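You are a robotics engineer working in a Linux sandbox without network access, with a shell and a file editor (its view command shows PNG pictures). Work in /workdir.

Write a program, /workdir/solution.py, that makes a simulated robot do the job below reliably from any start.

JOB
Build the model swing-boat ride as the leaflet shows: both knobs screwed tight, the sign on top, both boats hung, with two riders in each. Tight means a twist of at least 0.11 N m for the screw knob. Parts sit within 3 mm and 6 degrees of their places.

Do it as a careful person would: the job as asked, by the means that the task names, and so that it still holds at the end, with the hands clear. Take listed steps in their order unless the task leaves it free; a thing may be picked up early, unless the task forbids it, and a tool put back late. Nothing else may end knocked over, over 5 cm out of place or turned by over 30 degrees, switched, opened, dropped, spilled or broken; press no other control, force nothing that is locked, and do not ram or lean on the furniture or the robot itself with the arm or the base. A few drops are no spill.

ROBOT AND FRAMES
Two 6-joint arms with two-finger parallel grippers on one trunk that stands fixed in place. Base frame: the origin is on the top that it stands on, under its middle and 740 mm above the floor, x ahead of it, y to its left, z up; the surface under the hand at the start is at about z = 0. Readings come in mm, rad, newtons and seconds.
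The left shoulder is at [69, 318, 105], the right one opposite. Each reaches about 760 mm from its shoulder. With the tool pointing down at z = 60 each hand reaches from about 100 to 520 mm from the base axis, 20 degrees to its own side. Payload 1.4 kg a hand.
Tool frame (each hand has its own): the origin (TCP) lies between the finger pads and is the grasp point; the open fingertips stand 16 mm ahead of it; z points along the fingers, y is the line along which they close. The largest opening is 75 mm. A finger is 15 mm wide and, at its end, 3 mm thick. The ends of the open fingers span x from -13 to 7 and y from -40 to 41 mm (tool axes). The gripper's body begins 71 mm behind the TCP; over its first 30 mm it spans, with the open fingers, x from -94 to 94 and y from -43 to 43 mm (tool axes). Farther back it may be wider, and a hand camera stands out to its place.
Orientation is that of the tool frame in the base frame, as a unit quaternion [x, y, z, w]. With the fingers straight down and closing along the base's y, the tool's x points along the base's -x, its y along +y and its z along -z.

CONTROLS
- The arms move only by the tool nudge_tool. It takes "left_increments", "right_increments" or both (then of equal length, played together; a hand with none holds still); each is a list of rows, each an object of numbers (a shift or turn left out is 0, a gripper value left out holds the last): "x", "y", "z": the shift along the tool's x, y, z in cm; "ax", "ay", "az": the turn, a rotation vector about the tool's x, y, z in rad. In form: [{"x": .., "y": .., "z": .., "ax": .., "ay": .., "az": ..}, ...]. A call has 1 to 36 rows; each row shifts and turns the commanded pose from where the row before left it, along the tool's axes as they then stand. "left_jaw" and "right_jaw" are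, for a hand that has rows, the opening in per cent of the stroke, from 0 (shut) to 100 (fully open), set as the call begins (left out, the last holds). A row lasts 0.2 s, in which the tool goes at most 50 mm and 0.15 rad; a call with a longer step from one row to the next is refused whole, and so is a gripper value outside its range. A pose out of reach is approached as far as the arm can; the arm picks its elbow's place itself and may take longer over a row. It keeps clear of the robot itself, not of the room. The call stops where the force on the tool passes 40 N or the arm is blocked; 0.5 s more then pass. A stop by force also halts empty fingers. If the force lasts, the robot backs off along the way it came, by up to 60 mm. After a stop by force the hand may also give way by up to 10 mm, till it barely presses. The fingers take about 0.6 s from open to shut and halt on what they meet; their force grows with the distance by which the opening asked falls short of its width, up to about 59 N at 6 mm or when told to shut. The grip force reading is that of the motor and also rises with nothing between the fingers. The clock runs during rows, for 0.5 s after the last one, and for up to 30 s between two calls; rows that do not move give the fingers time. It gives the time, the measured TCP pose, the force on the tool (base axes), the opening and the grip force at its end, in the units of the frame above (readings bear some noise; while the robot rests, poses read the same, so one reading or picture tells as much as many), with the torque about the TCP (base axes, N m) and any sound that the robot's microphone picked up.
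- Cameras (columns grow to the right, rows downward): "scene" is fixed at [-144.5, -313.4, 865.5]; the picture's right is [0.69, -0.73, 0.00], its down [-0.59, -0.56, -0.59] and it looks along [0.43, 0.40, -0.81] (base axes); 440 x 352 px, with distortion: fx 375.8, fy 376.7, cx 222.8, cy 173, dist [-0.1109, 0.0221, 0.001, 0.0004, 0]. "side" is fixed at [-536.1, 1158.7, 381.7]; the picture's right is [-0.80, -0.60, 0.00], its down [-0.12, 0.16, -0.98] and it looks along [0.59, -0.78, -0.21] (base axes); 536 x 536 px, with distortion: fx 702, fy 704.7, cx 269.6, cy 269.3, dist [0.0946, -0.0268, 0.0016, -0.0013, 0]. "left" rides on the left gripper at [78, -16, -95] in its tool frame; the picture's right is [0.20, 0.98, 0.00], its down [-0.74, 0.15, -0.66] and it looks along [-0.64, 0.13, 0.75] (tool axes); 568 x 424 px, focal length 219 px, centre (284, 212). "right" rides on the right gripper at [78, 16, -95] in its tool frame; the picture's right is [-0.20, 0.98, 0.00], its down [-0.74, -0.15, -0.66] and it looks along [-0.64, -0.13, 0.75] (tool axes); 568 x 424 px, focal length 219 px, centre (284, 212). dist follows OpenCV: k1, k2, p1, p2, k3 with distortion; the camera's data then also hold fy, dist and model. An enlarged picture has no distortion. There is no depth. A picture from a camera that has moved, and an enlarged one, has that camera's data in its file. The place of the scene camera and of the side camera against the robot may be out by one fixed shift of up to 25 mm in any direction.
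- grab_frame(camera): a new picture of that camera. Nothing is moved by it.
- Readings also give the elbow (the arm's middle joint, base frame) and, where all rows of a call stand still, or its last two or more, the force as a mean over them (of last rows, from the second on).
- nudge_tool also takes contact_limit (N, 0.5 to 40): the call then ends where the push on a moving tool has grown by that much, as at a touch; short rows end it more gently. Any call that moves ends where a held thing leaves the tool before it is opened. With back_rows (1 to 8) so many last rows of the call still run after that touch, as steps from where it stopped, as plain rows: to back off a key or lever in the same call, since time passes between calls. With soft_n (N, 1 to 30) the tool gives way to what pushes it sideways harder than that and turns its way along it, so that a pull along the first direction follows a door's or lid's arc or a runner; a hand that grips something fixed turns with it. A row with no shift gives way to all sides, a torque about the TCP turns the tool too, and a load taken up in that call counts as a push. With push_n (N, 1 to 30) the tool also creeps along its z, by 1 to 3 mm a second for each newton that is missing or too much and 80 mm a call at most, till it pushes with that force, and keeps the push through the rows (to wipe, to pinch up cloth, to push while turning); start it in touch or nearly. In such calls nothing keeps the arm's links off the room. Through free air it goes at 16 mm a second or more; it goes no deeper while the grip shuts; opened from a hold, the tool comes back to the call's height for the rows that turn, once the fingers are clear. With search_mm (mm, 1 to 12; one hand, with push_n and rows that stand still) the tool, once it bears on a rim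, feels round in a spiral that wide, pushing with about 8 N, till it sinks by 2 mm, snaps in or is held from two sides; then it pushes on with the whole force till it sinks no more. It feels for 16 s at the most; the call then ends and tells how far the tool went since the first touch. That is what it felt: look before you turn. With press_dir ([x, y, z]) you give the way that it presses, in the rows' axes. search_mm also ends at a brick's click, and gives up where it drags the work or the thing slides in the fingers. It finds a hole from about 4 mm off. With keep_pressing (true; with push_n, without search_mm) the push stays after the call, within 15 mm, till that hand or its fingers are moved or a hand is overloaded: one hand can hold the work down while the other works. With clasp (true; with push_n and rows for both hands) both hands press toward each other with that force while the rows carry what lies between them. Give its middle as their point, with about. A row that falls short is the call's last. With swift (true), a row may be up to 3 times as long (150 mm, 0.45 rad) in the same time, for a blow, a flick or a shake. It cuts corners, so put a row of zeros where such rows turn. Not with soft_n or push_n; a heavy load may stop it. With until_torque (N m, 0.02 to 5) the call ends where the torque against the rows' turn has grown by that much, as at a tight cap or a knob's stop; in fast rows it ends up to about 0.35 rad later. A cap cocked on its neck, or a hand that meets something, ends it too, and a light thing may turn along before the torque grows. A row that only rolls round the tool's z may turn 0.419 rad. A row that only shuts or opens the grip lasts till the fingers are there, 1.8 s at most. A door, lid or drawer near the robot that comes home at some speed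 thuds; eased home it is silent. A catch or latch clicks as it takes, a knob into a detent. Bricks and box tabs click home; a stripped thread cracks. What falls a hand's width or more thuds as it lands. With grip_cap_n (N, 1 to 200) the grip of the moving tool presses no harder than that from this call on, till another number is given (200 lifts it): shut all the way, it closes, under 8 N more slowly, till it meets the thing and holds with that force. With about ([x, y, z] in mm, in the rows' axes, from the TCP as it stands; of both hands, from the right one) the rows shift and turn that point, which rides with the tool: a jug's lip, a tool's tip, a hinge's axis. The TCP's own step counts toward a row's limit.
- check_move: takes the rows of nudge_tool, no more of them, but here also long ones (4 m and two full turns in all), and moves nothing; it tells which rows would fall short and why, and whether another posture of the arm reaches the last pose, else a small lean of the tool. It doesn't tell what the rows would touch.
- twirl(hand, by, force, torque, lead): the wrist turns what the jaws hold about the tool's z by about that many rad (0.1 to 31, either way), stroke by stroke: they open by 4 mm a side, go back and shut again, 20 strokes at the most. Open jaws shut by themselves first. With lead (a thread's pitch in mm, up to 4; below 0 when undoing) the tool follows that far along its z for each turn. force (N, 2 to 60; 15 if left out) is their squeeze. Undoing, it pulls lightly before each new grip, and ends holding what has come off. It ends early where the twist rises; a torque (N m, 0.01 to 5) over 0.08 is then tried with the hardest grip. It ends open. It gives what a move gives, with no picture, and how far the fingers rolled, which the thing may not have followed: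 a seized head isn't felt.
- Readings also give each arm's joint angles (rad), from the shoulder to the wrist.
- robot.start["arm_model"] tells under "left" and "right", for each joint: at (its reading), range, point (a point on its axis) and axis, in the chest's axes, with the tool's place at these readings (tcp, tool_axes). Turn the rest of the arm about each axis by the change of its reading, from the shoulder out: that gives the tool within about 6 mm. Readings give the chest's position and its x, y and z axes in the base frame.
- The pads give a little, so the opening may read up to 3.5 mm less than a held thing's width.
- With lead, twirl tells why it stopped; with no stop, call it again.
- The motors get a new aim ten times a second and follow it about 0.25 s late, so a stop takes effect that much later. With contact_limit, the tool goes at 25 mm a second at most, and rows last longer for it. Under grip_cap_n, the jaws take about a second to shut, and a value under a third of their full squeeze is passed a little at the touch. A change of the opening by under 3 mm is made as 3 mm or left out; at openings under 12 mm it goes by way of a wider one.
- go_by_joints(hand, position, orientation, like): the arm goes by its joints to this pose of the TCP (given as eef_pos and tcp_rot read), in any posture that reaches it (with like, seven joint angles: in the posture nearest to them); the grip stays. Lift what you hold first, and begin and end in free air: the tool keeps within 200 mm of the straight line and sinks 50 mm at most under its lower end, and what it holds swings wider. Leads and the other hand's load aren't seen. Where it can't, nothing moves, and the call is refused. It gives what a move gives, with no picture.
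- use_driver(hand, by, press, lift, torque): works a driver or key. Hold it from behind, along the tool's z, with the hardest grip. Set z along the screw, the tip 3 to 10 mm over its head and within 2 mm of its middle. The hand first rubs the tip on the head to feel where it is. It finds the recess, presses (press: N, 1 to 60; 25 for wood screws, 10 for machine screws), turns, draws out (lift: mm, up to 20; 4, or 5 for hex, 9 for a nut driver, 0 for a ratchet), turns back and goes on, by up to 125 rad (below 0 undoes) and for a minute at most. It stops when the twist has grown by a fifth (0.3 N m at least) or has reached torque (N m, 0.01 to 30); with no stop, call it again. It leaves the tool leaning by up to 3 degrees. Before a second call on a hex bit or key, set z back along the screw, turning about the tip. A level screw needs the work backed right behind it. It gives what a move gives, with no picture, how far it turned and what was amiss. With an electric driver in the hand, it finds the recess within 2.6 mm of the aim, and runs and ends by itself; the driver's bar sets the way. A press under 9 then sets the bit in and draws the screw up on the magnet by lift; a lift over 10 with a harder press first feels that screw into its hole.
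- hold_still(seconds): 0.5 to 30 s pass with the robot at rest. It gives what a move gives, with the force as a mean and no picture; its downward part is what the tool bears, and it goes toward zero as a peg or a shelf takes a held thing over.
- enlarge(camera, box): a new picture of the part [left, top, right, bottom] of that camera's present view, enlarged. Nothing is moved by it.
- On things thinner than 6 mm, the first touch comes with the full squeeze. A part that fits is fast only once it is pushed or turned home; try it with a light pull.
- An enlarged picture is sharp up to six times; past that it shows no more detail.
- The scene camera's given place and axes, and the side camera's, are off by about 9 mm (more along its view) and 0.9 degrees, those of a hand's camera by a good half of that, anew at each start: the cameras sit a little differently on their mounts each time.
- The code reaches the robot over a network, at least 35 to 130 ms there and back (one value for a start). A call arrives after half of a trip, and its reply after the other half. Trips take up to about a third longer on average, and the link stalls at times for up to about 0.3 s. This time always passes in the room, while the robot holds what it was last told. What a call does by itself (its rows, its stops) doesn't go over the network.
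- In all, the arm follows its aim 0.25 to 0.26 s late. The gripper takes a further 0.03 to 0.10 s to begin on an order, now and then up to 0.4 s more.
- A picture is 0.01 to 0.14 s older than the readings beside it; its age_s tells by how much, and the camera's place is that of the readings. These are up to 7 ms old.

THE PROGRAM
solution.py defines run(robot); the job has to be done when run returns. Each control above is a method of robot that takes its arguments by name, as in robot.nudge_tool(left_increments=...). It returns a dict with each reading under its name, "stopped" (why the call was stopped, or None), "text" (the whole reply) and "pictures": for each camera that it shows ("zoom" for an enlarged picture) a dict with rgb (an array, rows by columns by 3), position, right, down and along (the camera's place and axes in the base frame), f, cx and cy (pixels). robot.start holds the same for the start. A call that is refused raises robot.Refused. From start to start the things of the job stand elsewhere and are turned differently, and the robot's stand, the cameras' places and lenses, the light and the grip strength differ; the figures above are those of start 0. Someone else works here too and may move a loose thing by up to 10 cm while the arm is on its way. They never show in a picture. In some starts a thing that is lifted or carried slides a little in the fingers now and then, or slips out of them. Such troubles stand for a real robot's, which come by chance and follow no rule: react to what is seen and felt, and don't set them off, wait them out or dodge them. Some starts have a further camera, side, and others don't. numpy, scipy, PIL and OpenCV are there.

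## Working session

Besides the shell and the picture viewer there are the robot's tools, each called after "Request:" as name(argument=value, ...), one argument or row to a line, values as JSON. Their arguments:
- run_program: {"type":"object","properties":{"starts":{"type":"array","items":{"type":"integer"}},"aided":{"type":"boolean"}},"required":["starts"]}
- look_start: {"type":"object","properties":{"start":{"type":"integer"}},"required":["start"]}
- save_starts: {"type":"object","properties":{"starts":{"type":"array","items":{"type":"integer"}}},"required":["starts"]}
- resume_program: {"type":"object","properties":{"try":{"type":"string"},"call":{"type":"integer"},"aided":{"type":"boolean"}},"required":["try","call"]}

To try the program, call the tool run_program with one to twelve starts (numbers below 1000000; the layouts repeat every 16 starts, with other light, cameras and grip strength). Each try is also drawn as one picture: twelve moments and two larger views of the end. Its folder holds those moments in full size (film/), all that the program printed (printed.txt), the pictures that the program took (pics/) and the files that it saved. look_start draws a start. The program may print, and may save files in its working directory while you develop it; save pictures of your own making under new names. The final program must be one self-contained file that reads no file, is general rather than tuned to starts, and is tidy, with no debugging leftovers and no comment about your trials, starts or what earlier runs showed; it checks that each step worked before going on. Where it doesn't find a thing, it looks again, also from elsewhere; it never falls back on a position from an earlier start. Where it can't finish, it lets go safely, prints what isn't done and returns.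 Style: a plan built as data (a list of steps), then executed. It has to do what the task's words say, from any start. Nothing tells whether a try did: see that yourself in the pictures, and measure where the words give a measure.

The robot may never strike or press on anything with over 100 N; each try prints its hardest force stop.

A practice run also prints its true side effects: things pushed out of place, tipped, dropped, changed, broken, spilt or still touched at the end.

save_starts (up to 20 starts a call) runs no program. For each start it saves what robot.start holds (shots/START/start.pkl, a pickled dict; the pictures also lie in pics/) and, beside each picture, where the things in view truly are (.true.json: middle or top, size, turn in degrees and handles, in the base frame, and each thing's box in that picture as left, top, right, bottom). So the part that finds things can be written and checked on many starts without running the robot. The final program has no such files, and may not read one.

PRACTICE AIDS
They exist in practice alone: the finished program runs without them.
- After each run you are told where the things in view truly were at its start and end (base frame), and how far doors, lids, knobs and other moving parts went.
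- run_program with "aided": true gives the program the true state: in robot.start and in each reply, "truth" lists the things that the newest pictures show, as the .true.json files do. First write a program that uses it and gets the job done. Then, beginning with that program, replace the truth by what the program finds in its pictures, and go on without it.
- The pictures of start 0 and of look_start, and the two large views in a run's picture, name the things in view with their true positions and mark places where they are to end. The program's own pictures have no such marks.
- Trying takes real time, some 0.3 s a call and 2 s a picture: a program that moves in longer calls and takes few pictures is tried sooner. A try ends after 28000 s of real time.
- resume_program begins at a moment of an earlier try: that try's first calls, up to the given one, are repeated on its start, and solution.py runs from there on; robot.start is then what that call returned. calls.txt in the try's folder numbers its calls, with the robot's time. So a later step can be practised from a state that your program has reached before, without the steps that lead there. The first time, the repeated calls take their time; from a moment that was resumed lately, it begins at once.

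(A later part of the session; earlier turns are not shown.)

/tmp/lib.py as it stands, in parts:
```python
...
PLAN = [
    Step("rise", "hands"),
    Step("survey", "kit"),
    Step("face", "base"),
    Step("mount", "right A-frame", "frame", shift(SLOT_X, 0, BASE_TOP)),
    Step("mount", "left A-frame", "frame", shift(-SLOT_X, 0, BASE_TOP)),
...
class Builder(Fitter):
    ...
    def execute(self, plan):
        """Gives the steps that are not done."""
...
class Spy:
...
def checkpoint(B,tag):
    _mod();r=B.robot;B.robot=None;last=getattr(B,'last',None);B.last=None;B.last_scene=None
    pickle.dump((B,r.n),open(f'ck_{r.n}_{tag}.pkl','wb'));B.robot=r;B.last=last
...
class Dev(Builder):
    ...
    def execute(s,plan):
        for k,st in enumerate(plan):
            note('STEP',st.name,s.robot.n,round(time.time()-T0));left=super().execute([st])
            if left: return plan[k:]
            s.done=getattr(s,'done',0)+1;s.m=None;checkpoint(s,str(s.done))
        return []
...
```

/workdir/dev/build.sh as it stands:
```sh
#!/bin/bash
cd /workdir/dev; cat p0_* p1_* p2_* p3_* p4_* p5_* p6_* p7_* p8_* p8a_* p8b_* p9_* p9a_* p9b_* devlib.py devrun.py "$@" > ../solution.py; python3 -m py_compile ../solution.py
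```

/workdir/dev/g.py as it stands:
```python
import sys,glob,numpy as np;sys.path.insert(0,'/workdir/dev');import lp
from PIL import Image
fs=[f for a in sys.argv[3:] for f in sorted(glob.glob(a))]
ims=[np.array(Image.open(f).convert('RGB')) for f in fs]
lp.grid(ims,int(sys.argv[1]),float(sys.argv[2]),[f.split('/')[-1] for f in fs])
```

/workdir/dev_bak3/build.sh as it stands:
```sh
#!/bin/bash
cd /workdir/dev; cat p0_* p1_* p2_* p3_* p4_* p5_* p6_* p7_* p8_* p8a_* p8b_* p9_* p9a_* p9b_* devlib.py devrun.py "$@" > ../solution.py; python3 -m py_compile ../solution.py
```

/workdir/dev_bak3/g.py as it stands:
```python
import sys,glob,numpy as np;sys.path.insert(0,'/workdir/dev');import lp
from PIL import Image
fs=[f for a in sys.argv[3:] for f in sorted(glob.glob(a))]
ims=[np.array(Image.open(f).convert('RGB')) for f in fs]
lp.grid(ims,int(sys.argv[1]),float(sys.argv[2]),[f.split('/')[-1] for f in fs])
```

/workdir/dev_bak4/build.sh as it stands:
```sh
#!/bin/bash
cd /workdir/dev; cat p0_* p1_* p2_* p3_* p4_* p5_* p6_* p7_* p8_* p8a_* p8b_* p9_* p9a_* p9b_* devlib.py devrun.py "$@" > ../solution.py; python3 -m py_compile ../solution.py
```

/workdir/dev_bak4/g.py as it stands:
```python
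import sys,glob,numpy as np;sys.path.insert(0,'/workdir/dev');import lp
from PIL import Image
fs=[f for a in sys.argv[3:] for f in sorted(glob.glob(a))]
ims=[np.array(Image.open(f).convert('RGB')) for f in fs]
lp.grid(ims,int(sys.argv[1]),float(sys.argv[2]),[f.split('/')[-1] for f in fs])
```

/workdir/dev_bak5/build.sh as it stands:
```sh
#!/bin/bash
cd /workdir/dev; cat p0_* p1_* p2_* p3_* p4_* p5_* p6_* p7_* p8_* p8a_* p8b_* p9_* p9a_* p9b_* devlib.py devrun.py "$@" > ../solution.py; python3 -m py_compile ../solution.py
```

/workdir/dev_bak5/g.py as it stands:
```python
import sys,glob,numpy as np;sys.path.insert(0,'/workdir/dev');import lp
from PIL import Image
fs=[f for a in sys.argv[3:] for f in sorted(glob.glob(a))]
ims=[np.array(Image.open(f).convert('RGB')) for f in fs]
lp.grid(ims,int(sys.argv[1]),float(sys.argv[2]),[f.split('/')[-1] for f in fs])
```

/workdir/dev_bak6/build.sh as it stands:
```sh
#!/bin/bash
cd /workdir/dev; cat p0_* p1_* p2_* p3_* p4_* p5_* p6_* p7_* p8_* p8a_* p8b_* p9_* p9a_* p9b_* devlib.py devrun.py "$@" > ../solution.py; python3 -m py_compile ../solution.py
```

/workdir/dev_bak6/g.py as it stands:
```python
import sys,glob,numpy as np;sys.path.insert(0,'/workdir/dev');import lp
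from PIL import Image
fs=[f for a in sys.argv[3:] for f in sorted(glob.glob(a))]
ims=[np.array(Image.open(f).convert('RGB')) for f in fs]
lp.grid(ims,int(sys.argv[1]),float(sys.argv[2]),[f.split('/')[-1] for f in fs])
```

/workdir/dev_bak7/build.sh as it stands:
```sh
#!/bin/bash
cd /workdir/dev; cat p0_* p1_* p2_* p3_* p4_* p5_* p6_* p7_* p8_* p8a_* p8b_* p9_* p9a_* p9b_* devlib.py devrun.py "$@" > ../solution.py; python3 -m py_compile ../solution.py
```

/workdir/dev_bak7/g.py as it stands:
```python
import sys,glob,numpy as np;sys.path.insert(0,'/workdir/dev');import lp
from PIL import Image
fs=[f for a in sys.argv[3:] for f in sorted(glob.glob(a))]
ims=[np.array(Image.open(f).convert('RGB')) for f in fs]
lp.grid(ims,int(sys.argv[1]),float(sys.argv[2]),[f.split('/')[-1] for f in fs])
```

Request:
run_program(
  starts=[4102,4103,4104,4105,4106,4107,4108,4109,4110,4111,4098,4099],
)

```text
start 4102: the program ran to its end; ended at 1717 s after 1028 calls; force stops 0; side effects: none; picture: runs/064_start4102/film.png
truly, at the start (base frame, mm): ride base middle [263.0, 163.0, 11.0], turned -107.0 degrees; a-frame middle [395.0, 508.0, 91.0], turned -84.0 degrees; a-frame middle [406.0, 409.0, 91.0], turned -84.0 degrees; cross beam middle [214.0, 458.0, 34.0], turned -84.0 degrees; swing boat middle [395.0, -78.0, 88.0], turned -86.0 degrees; swing boat middle [402.0, -177.0, 88.0], turned -86.0 degrees; rider doll middle [225.0, -74.0, 39.0], turned -86.0 degrees; rider doll middle [229.0, -129.0, 39.0], turned -86.0 degrees; rider doll middle [232.0, -184.0, 39.0], turned -86.0 degrees; rider doll middle [236.0, -239.0, 39.0], turned -86.0 degrees; ride sign middle [295.0, -155.0, 33.0], turned -86.0 degrees; screw knob middle [280.0, 495.0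, 34.0], turned -84.0 degrees; screw knob middle [292.0, 396.0, 34.0], turned -84.0 degrees; boat board middle [330.0, -152.0, 10.0], turned -86.0 degrees; frame board middle [323.0, 470.0, 14.0], turned -84.0 degrees
truly, at the end (base frame, mm): ride base middle [278.0, 146.0, 11.0], turned -76.0 degrees; a-frame middle [253.0, 243.0, 93.0], turned 104.0 degrees; a-frame middle [302.0, 50.0, 93.0], turned -76.0 degrees; cross beam middle [278.0, 146.0, 163.0], turned 105.0 degrees; swing boat middle [290.0, 97.0, 124.0], turned -75.0 degrees; swing boat middle [264.0, 194.0, 124.0], turned -75.0 degrees; rider doll middle [318.0, 105.0, 85.0], turned 106.0 degrees; rider doll middle [262.0, 89.0, 85.0], turned -50.0 degrees; rider doll middle [292.0, 201.0, 85.0], turned -88.0 degrees; rider doll middle [237.0, 187.0, 86.0], turned 9.0 degrees; ride sign middle [278.0, 146.0, 181.0], turned -75.0 degrees; screw knob middle [253.0, 243.0, 183.0], turned -49.0 degrees; screw knob middle [302.0, 50.0, 183.0], turned -115.0 degrees; frame board middle [323.0, 470.0, 14.0], turned -84.0 degrees
The ride is built.

start 4103: the program ran to its end; ended at 1695 s after 1011 calls; force stops 0; side effects: none; picture: runs/064_start4103/film.png
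truly, at the start (base frame, mm): ride base middle [308.0, 291.0, 11.0], turned -67.0 degrees; a-frame middle [387.0, 611.0, 91.0], turned -88.0 degrees; a-frame middle [391.0, 511.0, 91.0], turned -88.0 degrees; cross beam middle [203.0, 575.0, 34.0], turned -88.0 degrees; swing boat middle [399.0, 33.0, 88.0], turned -92.0 degrees; swing boat middle [395.0, -67.0, 88.0], turned -92.0 degrees; rider doll middle [229.0, 54.0, 39.0], turned -92.0 degrees; rider doll middle [227.0, -1.0, 39.0], turned -92.0 degrees; rider doll middle [225.0, -56.0, 39.0], turned -92.0 degrees; rider doll middle [223.0, -111.0, 39.0], turned -92.0 degrees; ride sign middle [291.0, -33.0, 33.0], turned -92.0 degrees; screw knob middle [272.0, 607.0, 34.0], turned -88.0 degrees; screw knob middle [276.0, 508.0, 34.0], turned -88.0 degrees; swing-boat ride leaflet middle [602.0, 234.0, 133.0], turned -90.0 degrees; boat board middle [326.0, -34.0, 10.0], turned -92.0 degrees; frame board middle [313.0, 579.0, 14.0], turned -88.0 degrees
truly, at the end (base frame, mm): ride base middle [321.0, 307.0, 11.0], turned -43.0 degrees; a-frame middle [248.0, 376.0, 93.0], turned 136.0 degrees; a-frame middle [393.0, 239.0, 93.0], turned 137.0 degrees; cross beam middle [321.0, 307.0, 163.0], turned 137.0 degrees; swing boat middle [357.0, 273.0, 124.0], turned -43.0 degrees; swing boat middle [285.0, 342.0, 124.0], turned -43.0 degrees; rider doll middle [377.0, 295.0, 85.0], turned 120.0 degrees; rider doll middle [337.0, 252.0, 86.0], turned -45.0 degrees; rider doll middle [306.0, 363.0, 86.0], turned 126.0 degrees; rider doll middle [266.0, 321.0, 85.0], turned -36.0 degrees; ride sign middle [321.0, 308.0, 181.0], turned -43.0 degrees; screw knob middle [248.0, 376.0, 183.0], turned -150.0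 degrees; screw knob middle [393.0, 239.0, 183.0], turned 107.0 degrees; frame board middle [313.0, 579.0, 14.0], turned -88.0 degrees
mount near rider of the left boat: the rider can't be brought to its place as it is held
The ride is built.

start 4104: the program ran to its end; ended at 1666 s after 973 calls; force stops 0; side effects: none; picture: runs/064_start4104/film.png
truly, at the start (base frame, mm): ride base middle [229.0, 178.0, 11.0], turned -91.0 degrees; a-frame middle [345.0, 497.0, 91.0], turned -99.0 degrees; a-frame middle [328.0, 398.0, 91.0], turned -99.0 degrees; cross beam middle [157.0, 497.0, 34.0], turned -99.0 degrees; swing boat middle [345.0, -23.0, 88.0], turned -88.0 degrees; swing boat middle [348.0, -123.0, 88.0], turned -88.0 degrees; rider doll middle [175.0, -13.0, 39.0], turned -88.0 degrees; rider doll middle [177.0, -68.0, 39.0], turned -88.0 degrees; rider doll middle [178.0, -123.0, 39.0], turned -88.0 degrees; rider doll middle [180.0, -178.0, 39.0], turned -88.0 degrees; ride sign middle [242.0, -96.0, 33.0], turned -88.0 degrees; screw knob middle [231.0, 515.0, 34.0], turned -99.0 degrees; screw knob middle [215.0, 417.0, 34.0], turned -99.0 degrees; swing-boat ride leaflet middle [556.0, 150.0, 133.0], turned -92.0 degrees; frame board middle [266.0, 479.0, 14.0], turned -99.0 degrees; boat board middle [277.0, -95.0, 10.0], turned -88.0 degrees
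truly, at the end (base frame, mm): ride base middle [285.0, 196.0, 11.0], turned -67.0 degrees; a-frame middle [246.0, 288.0, 93.0], turned 112.0 degrees; a-frame middle [324.0, 105.0, 93.0], turned 113.0 degrees; cross beam middle [285.0, 197.0, 163.0], turned 113.0 degrees; swing boat middle [305.0, 150.0, 124.0], turned -67.0 degrees; swing boat middle [266.0, 244.0, 124.0], turned -67.0 degrees; rider doll middle [331.0, 162.0, 85.0], turned 116.0 degrees; rider doll middle [278.0, 138.0, 86.0], turned -57.0 degrees; rider doll middle [293.0, 256.0, 86.0], turned 137.0 degrees; rider doll middle [240.0, 233.0, 85.0], turned 85.0 degrees; ride sign middle [285.0, 196.0, 181.0], turned -67.0 degrees; screw knob middle [246.0, 288.0, 183.0], turned 159.0 degrees; screw knob middle [324.0, 105.0, 183.0], turned -175.0 degrees; frame board middle [266.0, 479.0, 14.0], turned -99.0 degrees
The ride is built.

start 4105: the program ran to its end; ended at 1657 s after 985 calls; force stops 0; side effects: none; picture: runs/064_start4105/film.png
truly, at the start (base frame, mm): ride base middle [292.0, 173.0, 11.0], turned -85.0 degrees; a-frame middle [378.0, 476.0, 91.0], turned -90.0 degrees; a-frame middle [379.0, 376.0, 91.0], turned -90.0 degrees; cross beam middle [193.0, 445.0, 34.0], turned -90.0 degrees; swing boat middle [404.0, -62.0, 88.0], turned -91.0 degrees; swing boat middle [403.0, -162.0, 88.0], turned -91.0 degrees; rider doll middle [235.0, -45.0, 39.0], turned -91.0 degrees; rider doll middle [234.0, -100.0, 39.0], turned -91.0 degrees; rider doll middle [233.0, -155.0, 39.0], turned -91.0 degrees; rider doll middle [233.0, -210.0, 39.0], turned -91.0 degrees; ride sign middle [299.0, -130.0, 33.0], turned -91.0 degrees; screw knob middle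 [263.0, 475.0, 34.0], turned -90.0 degrees; screw knob middle [264.0, 375.0, 34.0], turned -90.0 degrees; boat board middle [334.0, -131.0, 10.0], turned -91.0 degrees; frame board middle [303.0, 445.0, 14.0], turned -90.0 degrees
truly, at the end (base frame, mm): ride base middle [290.0, 179.0, 11.0], turned -77.0 degrees; a-frame middle [268.0, 275.0, 93.0], turned 103.0 degrees; a-frame middle [313.0, 82.0, 93.0], turned -77.0 degrees; cross beam middle [291.0, 179.0, 163.0], turned 104.0 degrees; swing boat middle [302.0, 129.0, 124.0], turned -76.0 degrees; swing boat middle [278.0, 226.0, 124.0], turned -76.0 degrees; rider doll middle [330.0, 136.0, 85.0], turned 86.0 degrees; rider doll middle [274.0, 121.0, 85.0], turned 68.0 degrees; rider doll middle [306.0, 233.0, 85.0], turned -121.0 degrees; rider doll middle [250.0, 218.0, 86.0], turned 42.0 degrees; ride sign middle [291.0, 179.0, 181.0], turned -76.0 degrees; screw knob middle [268.0, 275.0, 183.0], turned 179.0 degrees; screw knob middle [313.0, 82.0, 183.0], turned -142.0 degrees; frame board middle [303.0, 445.0, 14.0], turned -90.0 degrees
The ride is built.

start 4106: the program ran to its end; ended at 1644 s after 941 calls; force stops 0; side effects: none; picture: runs/064_start4106/film.png
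truly, at the start (base frame, mm): ride base middle [325.0, 275.0, 11.0], turned -72.0 degrees; a-frame middle [383.0, 621.0, 91.0], turned -80.0 degrees; a-frame middle [400.0, 523.0, 91.0], turned -80.0 degrees; cross beam middle [206.0, 560.0, 34.0], turned -80.0 degrees; swing boat middle [400.0, 55.0, 88.0], turned -90.0 degrees; swing boat middle [400.0, -45.0, 88.0], turned -90.0 degrees; rider doll middle [230.0, 70.0, 39.0], turned -90.0 degrees; rider doll middle [230.0, 15.0, 39.0], turned -90.0 degrees; rider doll middle [230.0, -40.0, 39.0], turned -90.0 degrees; rider doll middle [230.0, -95.0, 39.0], turned -90.0 degrees; ride sign middle [295.0, -15.0, 33.0], turned -90.0 degrees; screw knob middle [270.0, 602.0, 34.0], turned -80.0 degrees; screw knob middle [287.0, 503.0, 34.0], turned -80.0 degrees; swing-boat ride leaflet middle [603.0, 264.0, 133.0], turned -89.0 degrees; boat board middle [330.0, -15.0, 10.0], turned -90.0 degrees; frame board middle [315.0, 579.0, 14.0], turned -80.0 degrees
truly, at the end (base frame, mm): ride base middle [324.0, 282.0, 11.0], turned -48.0 degrees; a-frame middle [257.0, 356.0, 93.0], turned 132.0 degrees; a-frame middle [391.0, 209.0, 93.0], turned 132.0 degrees; cross beam middle [324.0, 282.0, 163.0], turned 133.0 degrees; swing boat middle [357.0, 246.0, 124.0], turned -47.0 degrees; swing boat middle [289.0, 318.0, 124.0], turned -47.0 degrees; rider doll middle [378.0, 266.0, 85.0], turned 115.0 degrees; rider doll middle [336.0, 226.0, 85.0], turned -52.0 degrees; rider doll middle [310.0, 338.0, 84.0], turned 118.0 degrees; rider doll middle [267.0, 298.0, 86.0], turned -34.0 degrees; ride sign middle [324.0, 282.0, 181.0], turned -47.0 degrees; screw knob middle [257.0, 356.0, 183.0], turned 136.0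 degrees; screw knob middle [391.0, 209.0, 183.0], turned 64.0 degrees; frame board middle [315.0, 579.0, 14.0], turned -80.0 degrees
face base: the base is not where it was
The ride is built.

start 4107: the program ran to its end; ended at 1694 s after 973 calls; force stops 0; side effects: none; picture: runs/064_start4107/film.png
truly, at the start (base frame, mm): ride base middle [323.0, 261.0, 11.0], turned -91.0 degrees; a-frame middle [394.0, 582.0, 91.0], turned -92.0 degrees; a-frame middle [391.0, 482.0, 91.0], turned -92.0 degrees; cross beam middle [208.0, 558.0, 34.0], turned -92.0 degrees; swing boat middle [401.0, 67.0, 88.0], turned -88.0 degrees; swing boat middle [405.0, -33.0, 88.0], turned -88.0 degrees; rider doll middle [231.0, 76.0, 39.0], turned -88.0 degrees; rider doll middle [233.0, 21.0, 39.0], turned -88.0 degrees; rider doll middle [235.0, -34.0, 39.0], turned -88.0 degrees; rider doll middle [236.0, -89.0, 39.0], turned -88.0 degrees; ride sign middle [299.0, -7.0, 33.0], turned -88.0 degrees; screw knob middle [279.0, 586.0, 34.0], turned -92.0 degrees; screw knob middle [276.0, 486.0, 34.0], turned -92.0 degrees; swing-boat ride leaflet middle [609.0, 265.0, 133.0], turned -92.0 degrees; frame board middle [318.0, 555.0, 14.0], turned -92.0 degrees; boat board middle [334.0, -5.0, 10.0], turned -88.0 degrees
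truly, at the end (base frame, mm): ride base middle [315.0, 270.0, 11.0], turned -52.0 degrees; a-frame middle [255.0, 349.0, 93.0], turned 128.0 degrees; a-frame middle [375.0, 191.0, 93.0], turned 128.0 degrees; cross beam middle [314.0, 270.0, 163.0], turned 127.0 degrees; swing boat middle [344.0, 229.0, 124.0], turned -53.0 degrees; swing boat middle [283.0, 308.0, 124.0], turned -53.0 degrees; rider doll middle [367.0, 248.0, 85.0], turned 113.0 degrees; rider doll middle [321.0, 212.0, 85.0], turned -56.0 degrees; rider doll middle [305.0, 326.0, 85.0], turned 113.0 degrees; rider doll middle [260.0, 290.0, 86.0], turned -41.0 degrees; ride sign middle [315.0, 269.0, 181.0], turned -52.0 degrees; screw knob middle [255.0, 349.0, 183.0], turned 153.0 degrees; screw knob middle [375.0, 191.0, 183.0], turned 67.0 degrees; frame board middle [318.0, 555.0, 14.0], turned -92.0 degrees
truly, parts that move: brown carton left bottom flap turns from 90 (shut) to 0 (open) degrees: 0 at the start, 0 to 0 on the way, 0 at the end
The ride is built.

start 4108: the program ran to its end; ended at 1766 s after 1000 calls; force stops 0; side effects: none; picture: runs/064_start4108/film.png
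truly, at the start (base frame, mm): ride base middle [329.0, 139.0, 11.0], turned -96.0 degrees; a-frame middle [391.0, 474.0, 91.0], turned -81.0 degrees; a-frame middle [406.0, 376.0, 91.0], turned -81.0 degrees; cross beam middle [213.0, 417.0, 34.0], turned -81.0 degrees; swing boat middle [397.0, -86.0, 88.0], turned -89.0 degrees; swing boat middle [399.0, -186.0, 88.0], turned -89.0 degrees; rider doll middle [227.0, -75.0, 39.0], turned -89.0 degrees; rider doll middle [228.0, -130.0, 39.0], turned -89.0 degrees; rider doll middle [229.0, -185.0, 39.0], turned -89.0 degrees; rider doll middle [231.0, -240.0, 39.0], turned -89.0 degrees; ride sign middle [294.0, -158.0, 33.0], turned -89.0 degrees; screw knob middle [278.0, 457.0, 34.0], turned -81.0 degrees; screw knob middle [293.0, 359.0, 34.0], turned -81.0 degrees; boat board middle [329.0, -158.0, 10.0], turned -89.0 degrees; frame board middle [322.0, 434.0, 14.0], turned -81.0 degrees; canopy plinth middle [411.0, -290.0, -236.0], turned -90.0 degrees
truly, at the end (base frame, mm): ride base middle [300.0, 150.0, 11.0], turned -78.0 degrees; a-frame middle [278.0, 248.0, 93.0], turned 101.0 degrees; a-frame middle [320.0, 53.0, 93.0], turned -78.0 degrees; cross beam middle [300.0, 151.0, 163.0], turned 102.0 degrees; swing boat middle [310.0, 102.0, 124.0], turned -78.0 degrees; swing boat middle [289.0, 199.0, 124.0], turned -78.0 degrees; rider doll middle [338.0, 109.0, 85.0], turned 102.0 degrees; rider doll middle [282.0, 96.0, 85.0], turned -63.0 degrees; rider doll middle [316.0, 205.0, 85.0], turned -93.0 degrees; rider doll middle [259.0, 193.0, 86.0], turned 32.0 degrees; ride sign middle [300.0, 150.0, 181.0], turned -77.0 degrees; screw knob middle [278.0, 248.0, 183.0], turned -47.0 degrees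; screw knob middle [320.0, 53.0, 183.0], turned -109.0 degrees; frame board middle [322.0, 434.0, 14.0], turned -81.0 degrees
The ride is built.

start 4109: the program ran to its end; ended at 1662 s after 1039 calls; force stops 1, the hardest at 40 N; side effects: none; picture: runs/064_start4109/film.png
truly, at the start (base frame, mm): ride base middle [272.0, 217.0, 11.0], turned -113.0 degrees; a-frame middle [355.0, 548.0, 91.0], turned -95.0 degrees; a-frame middle [346.0, 448.0, 91.0], turned -95.0 degrees; cross beam middle [168.0, 534.0, 34.0], turned -95.0 degrees; swing boat middle [350.0, 5.0, 88.0], turned -90.0 degrees; swing boat middle [350.0, -95.0, 88.0], turned -90.0 degrees; rider doll middle [180.0, 20.0, 39.0], turned -90.0 degrees; rider doll middle [180.0, -35.0, 39.0], turned -90.0 degrees; rider doll middle [180.0, -90.0, 39.0], turned -90.0 degrees; rider doll middle [180.0, -145.0, 39.0], turned -90.0 degrees; ride sign middle [245.0, -65.0, 33.0], turned -90.0 degrees; screw knob middle [240.0, 558.0, 34.0], turned -95.0 degrees; screw knob middle [232.0, 458.0, 34.0], turned -95.0 degrees; swing-boat ride leaflet middle [554.0, 228.0, 133.0], turned -87.0 degrees; frame board middle [277.0, 524.0, 14.0], turned -95.0 degrees; boat board middle [280.0, -65.0, 10.0], turned -90.0 degrees
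truly, at the end (base frame, mm): ride base middle [308.0, 225.0, 11.0], turned -58.0 degrees; a-frame middle [254.0, 310.0, 93.0], turned 122.0 degrees; a-frame middle [361.0, 141.0, 93.0], turned 122.0 degrees; cross beam middle [308.0, 226.0, 163.0], turned 122.0 degrees; swing boat middle [335.0, 184.0, 124.0], turned -58.0 degrees; swing boat middle [281.0, 268.0, 124.0], turned -58.0 degrees; rider doll middle [359.0, 199.0, 85.0], turned 112.0 degrees; rider doll middle [309.0, 168.0, 85.0], turned -50.0 degrees; rider doll middle [306.0, 284.0, 85.0], turned -93.0 degrees; rider doll middle [256.0, 253.0, 85.0], turned 93.0 degrees; ride sign middle [308.0, 227.0, 181.0], turned -57.0 degrees; screw knob middle [254.0, 310.0, 183.0], turned 174.0 degrees; screw knob middle [361.0, 141.0, 183.0], turned 104.0 degrees; frame board middle [277.0, 524.0, 14.0], turned -95.0 degrees
face base: the left arm stopped: stopped in row 1 (left hand): the force on the tool passed its limit at 40 N (the readings are from after the stop); the commanded pose is now the measured one
face base: the fingers missed the base
The ride is built.

start 4110: the program ran to its end; ended at 1658 s after 963 calls; force stops 0; side effects: none; picture: runs/064_start4110/film.png
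truly, at the start (base frame, mm): ride base middle [327.0, 184.0, 11.0], turned -84.0 degrees; a-frame middle [387.0, 491.0, 91.0], turned -94.0 degrees; a-frame middle [380.0, 391.0, 91.0], turned -94.0 degrees; cross beam middle [201.0, 474.0, 34.0], turned -94.0 degrees; swing boat middle [403.0, -30.0, 88.0], turned -92.0 degrees; swing boat middle [398.0, -130.0, 88.0], turned -92.0 degrees; rider doll middle [233.0, -8.0, 39.0], turned -92.0 degrees; rider doll middle [231.0, -63.0, 39.0], turned -92.0 degrees; rider doll middle [229.0, -118.0, 39.0], turned -92.0 degrees; rider doll middle [226.0, -173.0, 39.0], turned -92.0 degrees; ride sign middle [295.0, -96.0, 33.0], turned -92.0 degrees; screw knob middle [273.0, 499.0, 34.0], turned -94.0 degrees; screw knob middle [265.0, 399.0, 34.0], turned -94.0 degrees; frame board middle [310.0, 466.0, 14.0], turned -94.0 degrees; boat board middle [330.0, -97.0, 10.0], turned -92.0 degrees
truly, at the end (base frame, mm): ride base middle [308.0, 189.0, 11.0], turned -65.0 degrees; a-frame middle [265.0, 279.0, 93.0], turned 115.0 degrees; a-frame middle [351.0, 99.0, 93.0], turned 115.0 degrees; cross beam middle [308.0, 189.0, 163.0], turned 116.0 degrees; swing boat middle [330.0, 143.0, 124.0], turned -64.0 degrees; swing boat middle [286.0, 234.0, 124.0], turned -64.0 degrees; rider doll middle [356.0, 156.0, 85.0], turned 111.0 degrees; rider doll middle [304.0, 130.0, 86.0], turned -61.0 degrees; rider doll middle [311.0, 247.0, 85.0], turned 111.0 degrees; rider doll middle [259.0, 222.0, 86.0], turned 79.0 degrees; ride sign middle [308.0, 190.0, 181.0], turned -64.0 degrees; screw knob middle [265.0, 279.0, 183.0], turned -55.0 degrees; screw knob middle [351.0, 99.0, 183.0], turned -116.0 degrees; frame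 board middle [310.0, 466.0, 14.0], turned -94.0 degrees
The ride is built.

start 4111: the program ran to its end; ended at 1915 s after 1080 calls; force stops 0; side effects: none; picture: runs/064_start4111/film.png
truly, at the start (base frame, mm): ride base middle [270.0, 80.0, 11.0], turned -63.0 degrees; a-frame middle [376.0, 423.0, 91.0], turned -88.0 degrees; a-frame middle [379.0, 323.0, 91.0], turned -88.0 degrees; cross beam middle [192.0, 386.0, 34.0], turned -88.0 degrees; swing boat middle [394.0, -163.0, 88.0], turned -88.0 degrees; swing boat middle [397.0, -262.0, 88.0], turned -88.0 degrees; rider doll middle [223.0, -153.0, 39.0], turned -88.0 degrees; rider doll middle [225.0, -208.0, 39.0], turned -88.0 degrees; rider doll middle [227.0, -263.0, 39.0], turned -88.0 degrees; rider doll middle [229.0, -318.0, 39.0], turned -88.0 degrees; ride sign middle [291.0, -236.0, 33.0], turned -88.0 degrees; screw knob middle [261.0, 419.0, 34.0], turned -88.0 degrees; screw knob middle [265.0, 319.0, 34.0], turned -88.0 degrees; boat board middle [326.0, -235.0, 10.0], turned -88.0 degrees; frame board middle [302.0, 390.0, 14.0], turned -88.0 degrees; swing-boat ride leaflet middle [605.0, 95.0, 133.0], turned -94.0 degrees
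truly, at the end (base frame, mm): ride base middle [268.0, 94.0, 11.0], turned -85.0 degrees; a-frame middle [258.0, 193.0, 93.0], turned 95.0 degrees; a-frame middle [277.0, -5.0, 93.0], turned -85.0 degrees; cross beam middle [268.0, 94.0, 163.0], turned 96.0 degrees; swing boat middle [273.0, 45.0, 124.0], turned -84.0 degrees; swing boat middle [262.0, 144.0, 124.0], turned -84.0 degrees; rider doll middle [302.0, 48.0, 85.0], turned 128.0 degrees; rider doll middle [244.0, 42.0, 85.0], turned 82.0 degrees; rider doll middle [290.0, 147.0, 85.0], turned 101.0 degrees; rider doll middle [233.0, 141.0, 86.0], turned 114.0 degrees; ride sign middle [268.0, 93.0, 181.0], turned -84.0 degrees; screw knob middle [258.0, 193.0, 183.0], turned -173.0 degrees; screw knob middle [277.0, -5.0, 183.0], turned 57.0 degrees; frame board middle [302.0, 390.0, 14.0], turned -88.0 degrees; boat board middle [326.0, -235.0, 10.0], turned -88.0 degrees
mount left A-frame: the left arm stopped: stopped in row 9 (left hand): the held thing left the tool; the commanded pose is now the measured one
mount far rider of the left boat: the rider can't be brought to its place as it is held
The ride is built.

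start 4098: the program ran to its end; ended at 1823 s after 1045 calls; force stops 0; side effects: none; picture: runs/064_start4098/film.png
truly, at the start (base frame, mm): ride base middle [336.0, 77.0, 11.0], turned -89.0 degrees; a-frame middle [380.0, 386.0, 91.0], turned -93.0 degrees; a-frame middle [375.0, 286.0, 91.0], turned -93.0 degrees; cross beam middle [194.0, 365.0, 34.0], turned -93.0 degrees; swing boat middle [395.0, -138.0, 88.0], turned -87.0 degrees; swing boat middle [401.0, -238.0, 88.0], turned -87.0 degrees; rider doll middle [224.0, -133.0, 39.0], turned -87.0 degrees; rider doll middle [227.0, -188.0, 39.0], turned -87.0 degrees; rider doll middle [231.0, -243.0, 39.0], turned -87.0 degrees; rider doll middle [234.0, -298.0, 39.0], turned -87.0 degrees; ride sign middle [294.0, -214.0, 33.0], turned -87.0 degrees; screw knob middle [265.0, 392.0, 34.0], turned -93.0 degrees; screw knob middle [260.0, 292.0, 34.0], turned -93.0 degrees; boat board middle [329.0, -212.0, 10.0], turned -87.0 degrees; frame board middle [304.0, 360.0, 14.0], turned -93.0 degrees; swing-boat ride leaflet middle [612.0, 62.0, 133.0], turned -91.0 degrees
truly, at the end (base frame, mm): ride base middle [266.0, 96.0, 11.0], turned -93.0 degrees; a-frame middle [272.0, 195.0, 93.0], turned 87.0 degrees; a-frame middle [262.0, -4.0, 93.0], turned -93.0 degrees; cross beam middle [267.0, 96.0, 163.0], turned 88.0 degrees; swing boat middle [265.0, 46.0, 124.0], turned -92.0 degrees; swing boat middle [268.0, 145.0, 124.0], turned -92.0 degrees; rider doll middle [293.0, 45.0, 85.0], turned 96.0 degrees; rider doll middle [236.0, 48.0, 85.0], turned 78.0 degrees; rider doll middle [297.0, 143.0, 85.0], turned 53.0 degrees; rider doll middle [239.0, 145.0, 86.0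], turned -111.0 degrees; ride sign middle [268.0, 96.0, 181.0], turned -92.0 degrees; screw knob middle [272.0, 195.0, 183.0], turned -64.0 degrees; screw knob middle [262.0, -4.0, 183.0], turned -127.0 degrees; frame board middle [304.0, 360.0, 14.0], turned -93.0 degrees; boat board middle [329.0, -212.0, 10.0], turned -87.0 degrees
truly, parts that move: brown carton front bottom flap turns from 90 (shut) to 0 (open) degrees: 0 at the start, 0 to 0 on the way, 0 at the end; brown carton left bottom flap turns from 90 (shut) to 0 (open) degrees: 0 at the start, 0 to 0 on the way, 0 at the end
The ride is built.

start 4099: the program ran to its end; ended at 1655 s after 994 calls; force stops 0; side effects: none; picture: runs/064_start4099/film.png
truly, at the start (base frame, mm): ride base middle [325.0, 174.0, 11.0], turned -90.0 degrees; a-frame middle [396.0, 476.0, 91.0], turned -95.0 degrees; a-frame middle [388.0, 376.0, 91.0], turned -95.0 degrees; cross beam middle [210.0, 461.0, 34.0], turned -95.0 degrees; swing boat middle [400.0, -45.0, 88.0], turned -90.0 degrees; swing boat middle [400.0, -145.0, 88.0], turned -90.0 degrees; rider doll middle [230.0, -30.0, 39.0], turned -90.0 degrees; rider doll middle [230.0, -85.0, 39.0], turned -90.0 degrees; rider doll middle [230.0, -140.0, 39.0], turned -90.0 degrees; rider doll middle [230.0, -195.0, 39.0], turned -90.0 degrees; ride sign middle [295.0, -115.0, 33.0], turned -90.0 degrees; screw knob middle [282.0, 485.0, 34.0], turned -95.0 degrees; screw knob middle [273.0, 386.0, 34.0], turned -95.0 degrees; boat board middle [330.0, -115.0, 10.0], turned -90.0 degrees; frame board middle [319.0, 452.0, 14.0], turned -95.0 degrees
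truly, at the end (base frame, mm): ride base middle [306.0, 173.0, 11.0], turned -72.0 degrees; a-frame middle [275.0, 268.0, 93.0], turned 108.0 degrees; a-frame middle [336.0, 79.0, 93.0], turned -72.0 degrees; cross beam middle [305.0, 173.0, 163.0], turned 108.0 degrees; swing boat middle [320.0, 126.0, 124.0], turned -72.0 degrees; swing boat middle [289.0, 221.0, 124.0], turned -72.0 degrees; rider doll middle [347.0, 134.0, 85.0], turned 93.0 degrees; rider doll middle [293.0, 116.0, 85.0], turned -61.0 degrees; rider doll middle [317.0, 230.0, 85.0], turned 124.0 degrees; rider doll middle [261.0, 213.0, 86.0], turned 18.0 degrees; ride sign middle [305.0, 174.0, 181.0], turned -72.0 degrees; screw knob middle [275.0, 268.0, 183.0], turned -58.0 degrees; screw knob middle [336.0, 79.0, 183.0], turned -124.0 degrees; frame board middle [319.0, 452.0, 14.0], turned -95.0 degrees
The ride is built.
```

```bash
cd /workdir/runs; ls 064_start4109 064_start4109/pics | head -30; sed -n 18,62p 064_start4109/calls.txt | cut -c1-170; grep -n -i "left the tool\|stopped" 064_start4111/calls.txt | cut -c1-200
```

```text
064_start4109:
calls.txt
film
film.png
pics
printed.txt
solution.py

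064_start4109/pics:
000_left.json
000_left.png
000_right.json
000_right.png
000_scene.json
000_scene.png
000_side.json
000_side.png
007_left.json
007_left.png
009_left.json
009_left.png
013_left.json
013_left.png
017_right.json
017_right.png
021_right.json
021_right.png
025_left.json
025_left.png
029_left.json
18 49.0 s nudge_tool
19 49.1 s grab_frame
20 52.6 s nudge_tool
21 54.2 s nudge_tool
22 54.2 s grab_frame
23 58.7 s nudge_tool
24 59.9 s nudge_tool
25 59.9 s grab_frame
26 63.0 s nudge_tool
27 64.9 s nudge_tool
28 65.0 s grab_frame
29 69.0 s nudge_tool
30 70.8 s nudge_tool
31 70.8 s grab_frame
32 76.7 s nudge_tool
33 77.7 s nudge_tool
34 77.7 s grab_frame
35 81.4 s nudge_tool
36 82.3 s nudge_tool
37 82.4 s grab_frame
38 84.6 s nudge_tool
39 86.4 s nudge_tool
40 86.4 s grab_frame
41 89.6 s nudge_tool
42 92.0 s nudge_tool
43 93.2 s nudge_tool
44 93.9 s nudge_tool
45 94.0 s grab_frame
46 94.4 s enlarge
47 94.5 s grab_frame
48 96.6 s nudge_tool
49 96.6 s enlarge
50 96.7 s grab_frame
51 97.7 s nudge_tool
52 97.7 s enlarge
53 97.8 s grab_frame
54 98.8 s nudge_tool
55 99.7 s nudge_tool
56 102.2 s nudge_tool
57 105.0 s nudge_tool
58 105.9 s nudge_tool
59 106.0 s grab_frame
60 106.4 s enlarge
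61 106.4 s grab_frame
62 108.2 s nudge_tool
```

```bash
cd /workdir/runs/064_start4109/pics; ls | grep png | sed -n 12,36p | tr '\n' ' '; python3 /workdir/dev/g.py 4 0.55 $(ls *.png | awk -F_ '$1>=38 && $1<=72' | head -16)
```

```text
033_right.png 037_right.png 041_left.png 045_left.png 049_right.png 052_right.png 058_left.png 059_zoom.png 060_left.png 063_zoom.png 064_left.png 066_zoom.png 067_left.png 074_left.png 075_zoom.png 076_left.png 079_zoom.png 080_left.png 082_zoom.png 083_left.png 090_left.png 094_left.png 098_left.png 099_zoom.png 1003_left.png 
```

View /tmp/m.png

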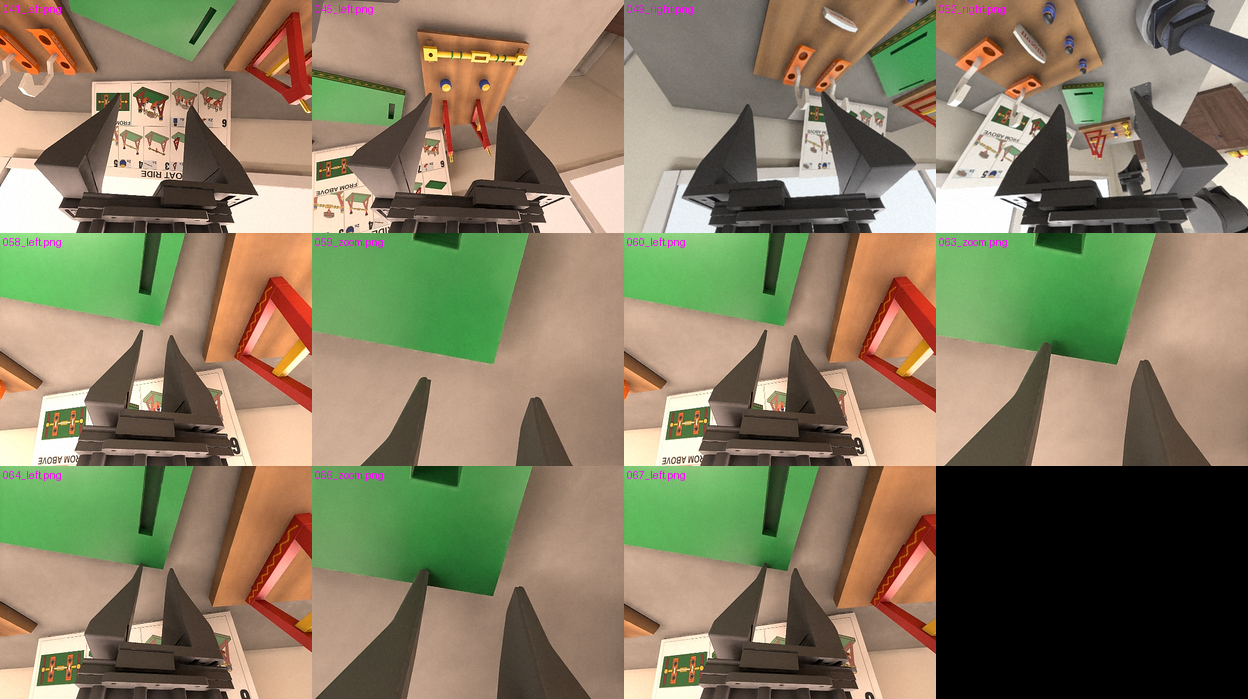

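```bash
cd /workdir/dev; cat > x30.py <<'EOF'
def run(robot):
    S=Spy(robot);B=Dev(S);B.execute(PLAN[:2]);B.done=2;checkpoint(B,'s');print(len(B.execute(PLAN[2:3])),S.n)
EOF
./build.sh x30.py; cd ../runs; for r in 062*; do awk '/STEP base/{f=1} /STEP right A/{f=0} f' $r/notes.txt | grep -o "bas[0-9*]*" | grep -v "bas$" | tr -d 'bas' | tr '\n' ' '; echo; done; cat 062*/notes.txt | grep -o "bas[0-9]\+" | tr -d 'bas' | awk '{h[int($1/10)]++}END{for(k=0;k<=10;k++)printf "%d:%d ",k,h[k]}'
```

```text
99 100 94 95 96 100 
100 100 100 99 95 99 
99 100 100 92 91 99 
98 100 100 92 88 96 
98 100 99 99 93 99 
93 99 90 88 98 100 
100 100 96 96 90 100 
92 100 87 57 92 96 
100 100 100 99 99 99 
0 0 92 99 100 90 94 89 95 
100 100 98 98 90 96 
100 100 90 85 85 97 
0:5 1:2 2:1 3:2 4:3 5:6 6:10 7:65 8:186 9:766 10:218 
```

Request:
run_program(
  starts=[4109],
  aided=true,
)

```text
start 4109: the program ran to its end; ended at 79 s after 42 calls; force stops 0; side effects: none; picture: runs/065_start4109/film.png
truly, at the start (base frame, mm): ride base middle [272.0, 217.0, 11.0], turned -113.0 degrees; a-frame middle [355.0, 548.0, 91.0], turned -95.0 degrees; a-frame middle [346.0, 448.0, 91.0], turned -95.0 degrees; cross beam middle [168.0, 534.0, 34.0], turned -95.0 degrees; swing boat middle [350.0, 5.0, 88.0], turned -90.0 degrees; swing boat middle [350.0, -95.0, 88.0], turned -90.0 degrees; rider doll middle [180.0, 20.0, 39.0], turned -90.0 degrees; rider doll middle [180.0, -35.0, 39.0], turned -90.0 degrees; rider doll middle [180.0, -90.0, 39.0], turned -90.0 degrees; rider doll middle [180.0, -145.0, 39.0], turned -90.0 degrees; ride sign middle [245.0, -65.0, 33.0], turned -90.0 degrees; screw knob middle [240.0, 558.0, 34.0], turned -95.0 degrees; screw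 knob middle [232.0, 458.0, 34.0], turned -95.0 degrees; swing-boat ride leaflet middle [554.0, 228.0, 133.0], turned -87.0 degrees; frame board middle [277.0, 524.0, 14.0], turned -95.0 degrees; boat board middle [280.0, -65.0, 10.0], turned -90.0 degrees
truly, at the end (base frame, mm): ride base middle [294.0, 209.0, 11.0], turned -52.0 degrees; a-frame middle [355.0, 548.0, 91.0], turned -95.0 degrees; a-frame middle [346.0, 448.0, 91.0], turned -95.0 degrees; cross beam middle [168.0, 534.0, 34.0], turned -95.0 degrees; swing boat middle [350.0, 5.0, 88.0], turned -90.0 degrees; swing boat middle [350.0, -95.0, 88.0], turned -90.0 degrees; rider doll middle [180.0, 20.0, 39.0], turned -90.0 degrees; rider doll middle [180.0, -35.0, 39.0], turned -90.0 degrees; rider doll middle [180.0, -90.0, 39.0], turned -90.0 degrees; rider doll middle [180.0, -145.0, 39.0], turned -90.0 degrees; ride sign middle [245.0, -65.0, 33.0], turned -90.0 degrees; screw knob middle [240.0, 558.0, 34.0], turned -95.0 degrees; screw knob middle [232.0, 458.0, 34.0], turned -95.0 degrees; boat board middle [280.0, -65.0, 10.0], turned -90.0 degrees; frame board middle [277.0, 524.0, 14.0], turned -95.0 degrees; swing-boat ride leaflet middle [554.0, 228.0, 133.0], turned -87.0 degrees
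0 42
```

```bash
cd /workdir/runs; head -40 065_start4109/notes.txt | cut -c1-150; cd 064_start4109/pics; python3 /workdir/dev/g.py 4 0.55 $(ls *.png | grep -v "^000" | awk -F_ '$1<=100 && ($1<=37 || $1>=74)' | grep -v zoom | head -16)
```

```text
STEP hands 0 0
STEP kit 2 2
    7 bas100 
    10 bas88 boa85 boa89 boa81 
    13 bas98 boa100 boa58 fra70 kno81 rid70 rid65 rid62 sig100 
    16 bas100 boa50 fra80 kno91 
    19 bas100 boa86 fra67 fra84 bea50 kno91 kno91 
    22 bas88 boa97 boa87 fra77 fra84 bea48 boa84 boa76 kno67 kno39 rid66 rid68 rid56 rid78 sig54 
STEP base 22 35
  grasp 22 left base [286. 207.   0.] 90 0 18.6
    27 bas100 boa99 boa100 fra70 boa100 
    28 bas100 
    30 bas99 
    33 bas97 boa93 boa99 fra63 
  width 18.4
    40 bas91 boa89 bea62 
    42 bas99 boa98 fra78 bea61 kno96 kno100 
```

View /tmp/m.png

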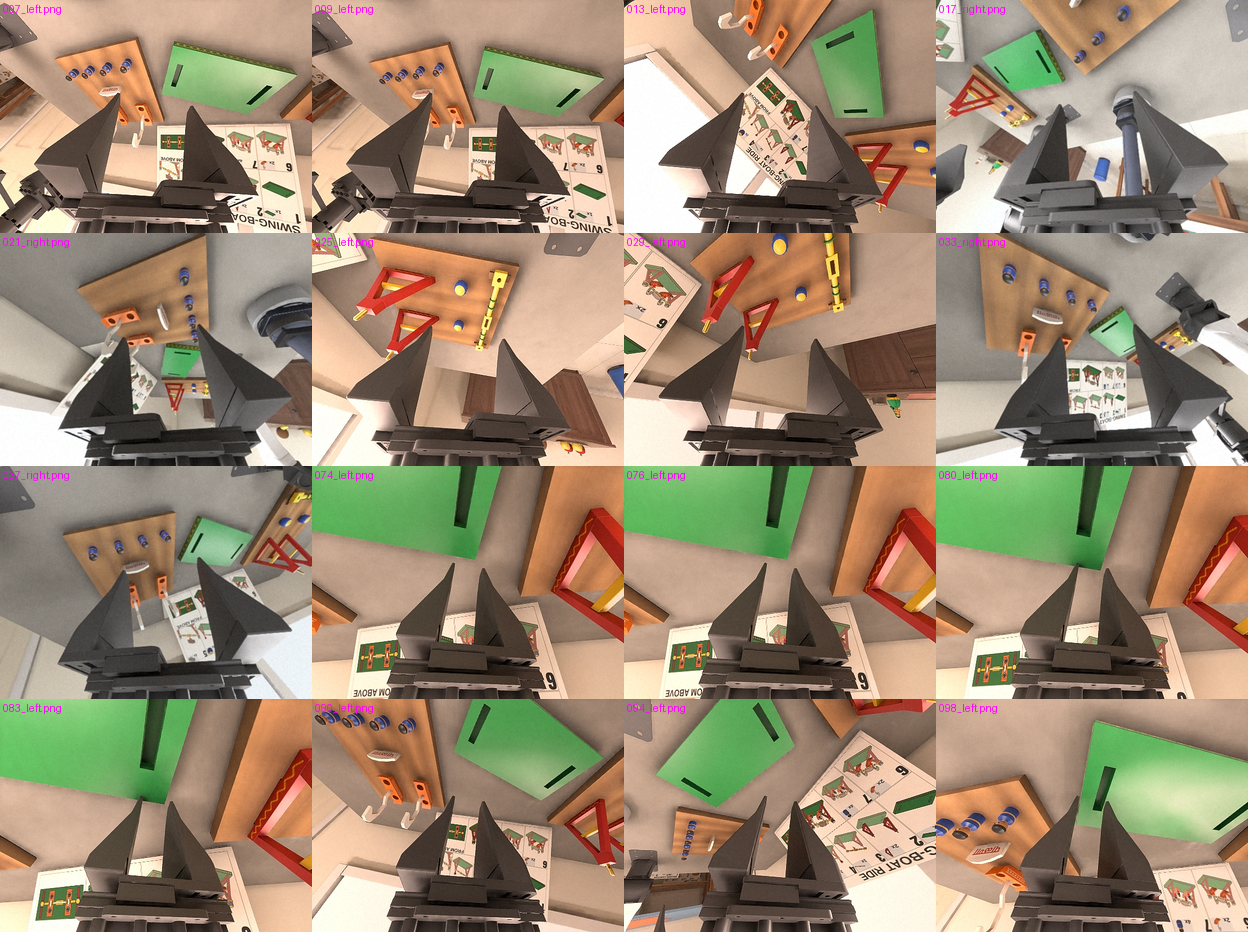

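```bash
cd /workdir/runs/064_start4111/pics; ls *.png | grep -v "^000" | sort -n | awk -F_ '$1>=120 && $1<=190' | tr '\n' ' '; python3 /workdir/dev/g.py 5 0.44 $(ls *.png | grep -v "^000" | sort -n | awk -F_ '$1>=120 && $1<=190' | head -20)
```

```text
121_left.png 122_zoom.png 124_zoom.png 126_left.png 127_zoom.png 136_left.png 140_left.png 145_left.png 146_zoom.png 148_zoom.png 150_left.png 151_zoom.png 154_left.png 155_zoom.png 162_left.png 163_right.png 164_zoom.png 165_zoom.png 167_left.png 168_zoom.png 169_zoom.png 181_left.png 182_zoom.png 183_zoom.png 187_left.png 188_zoom.png 189_zoom.png 
```

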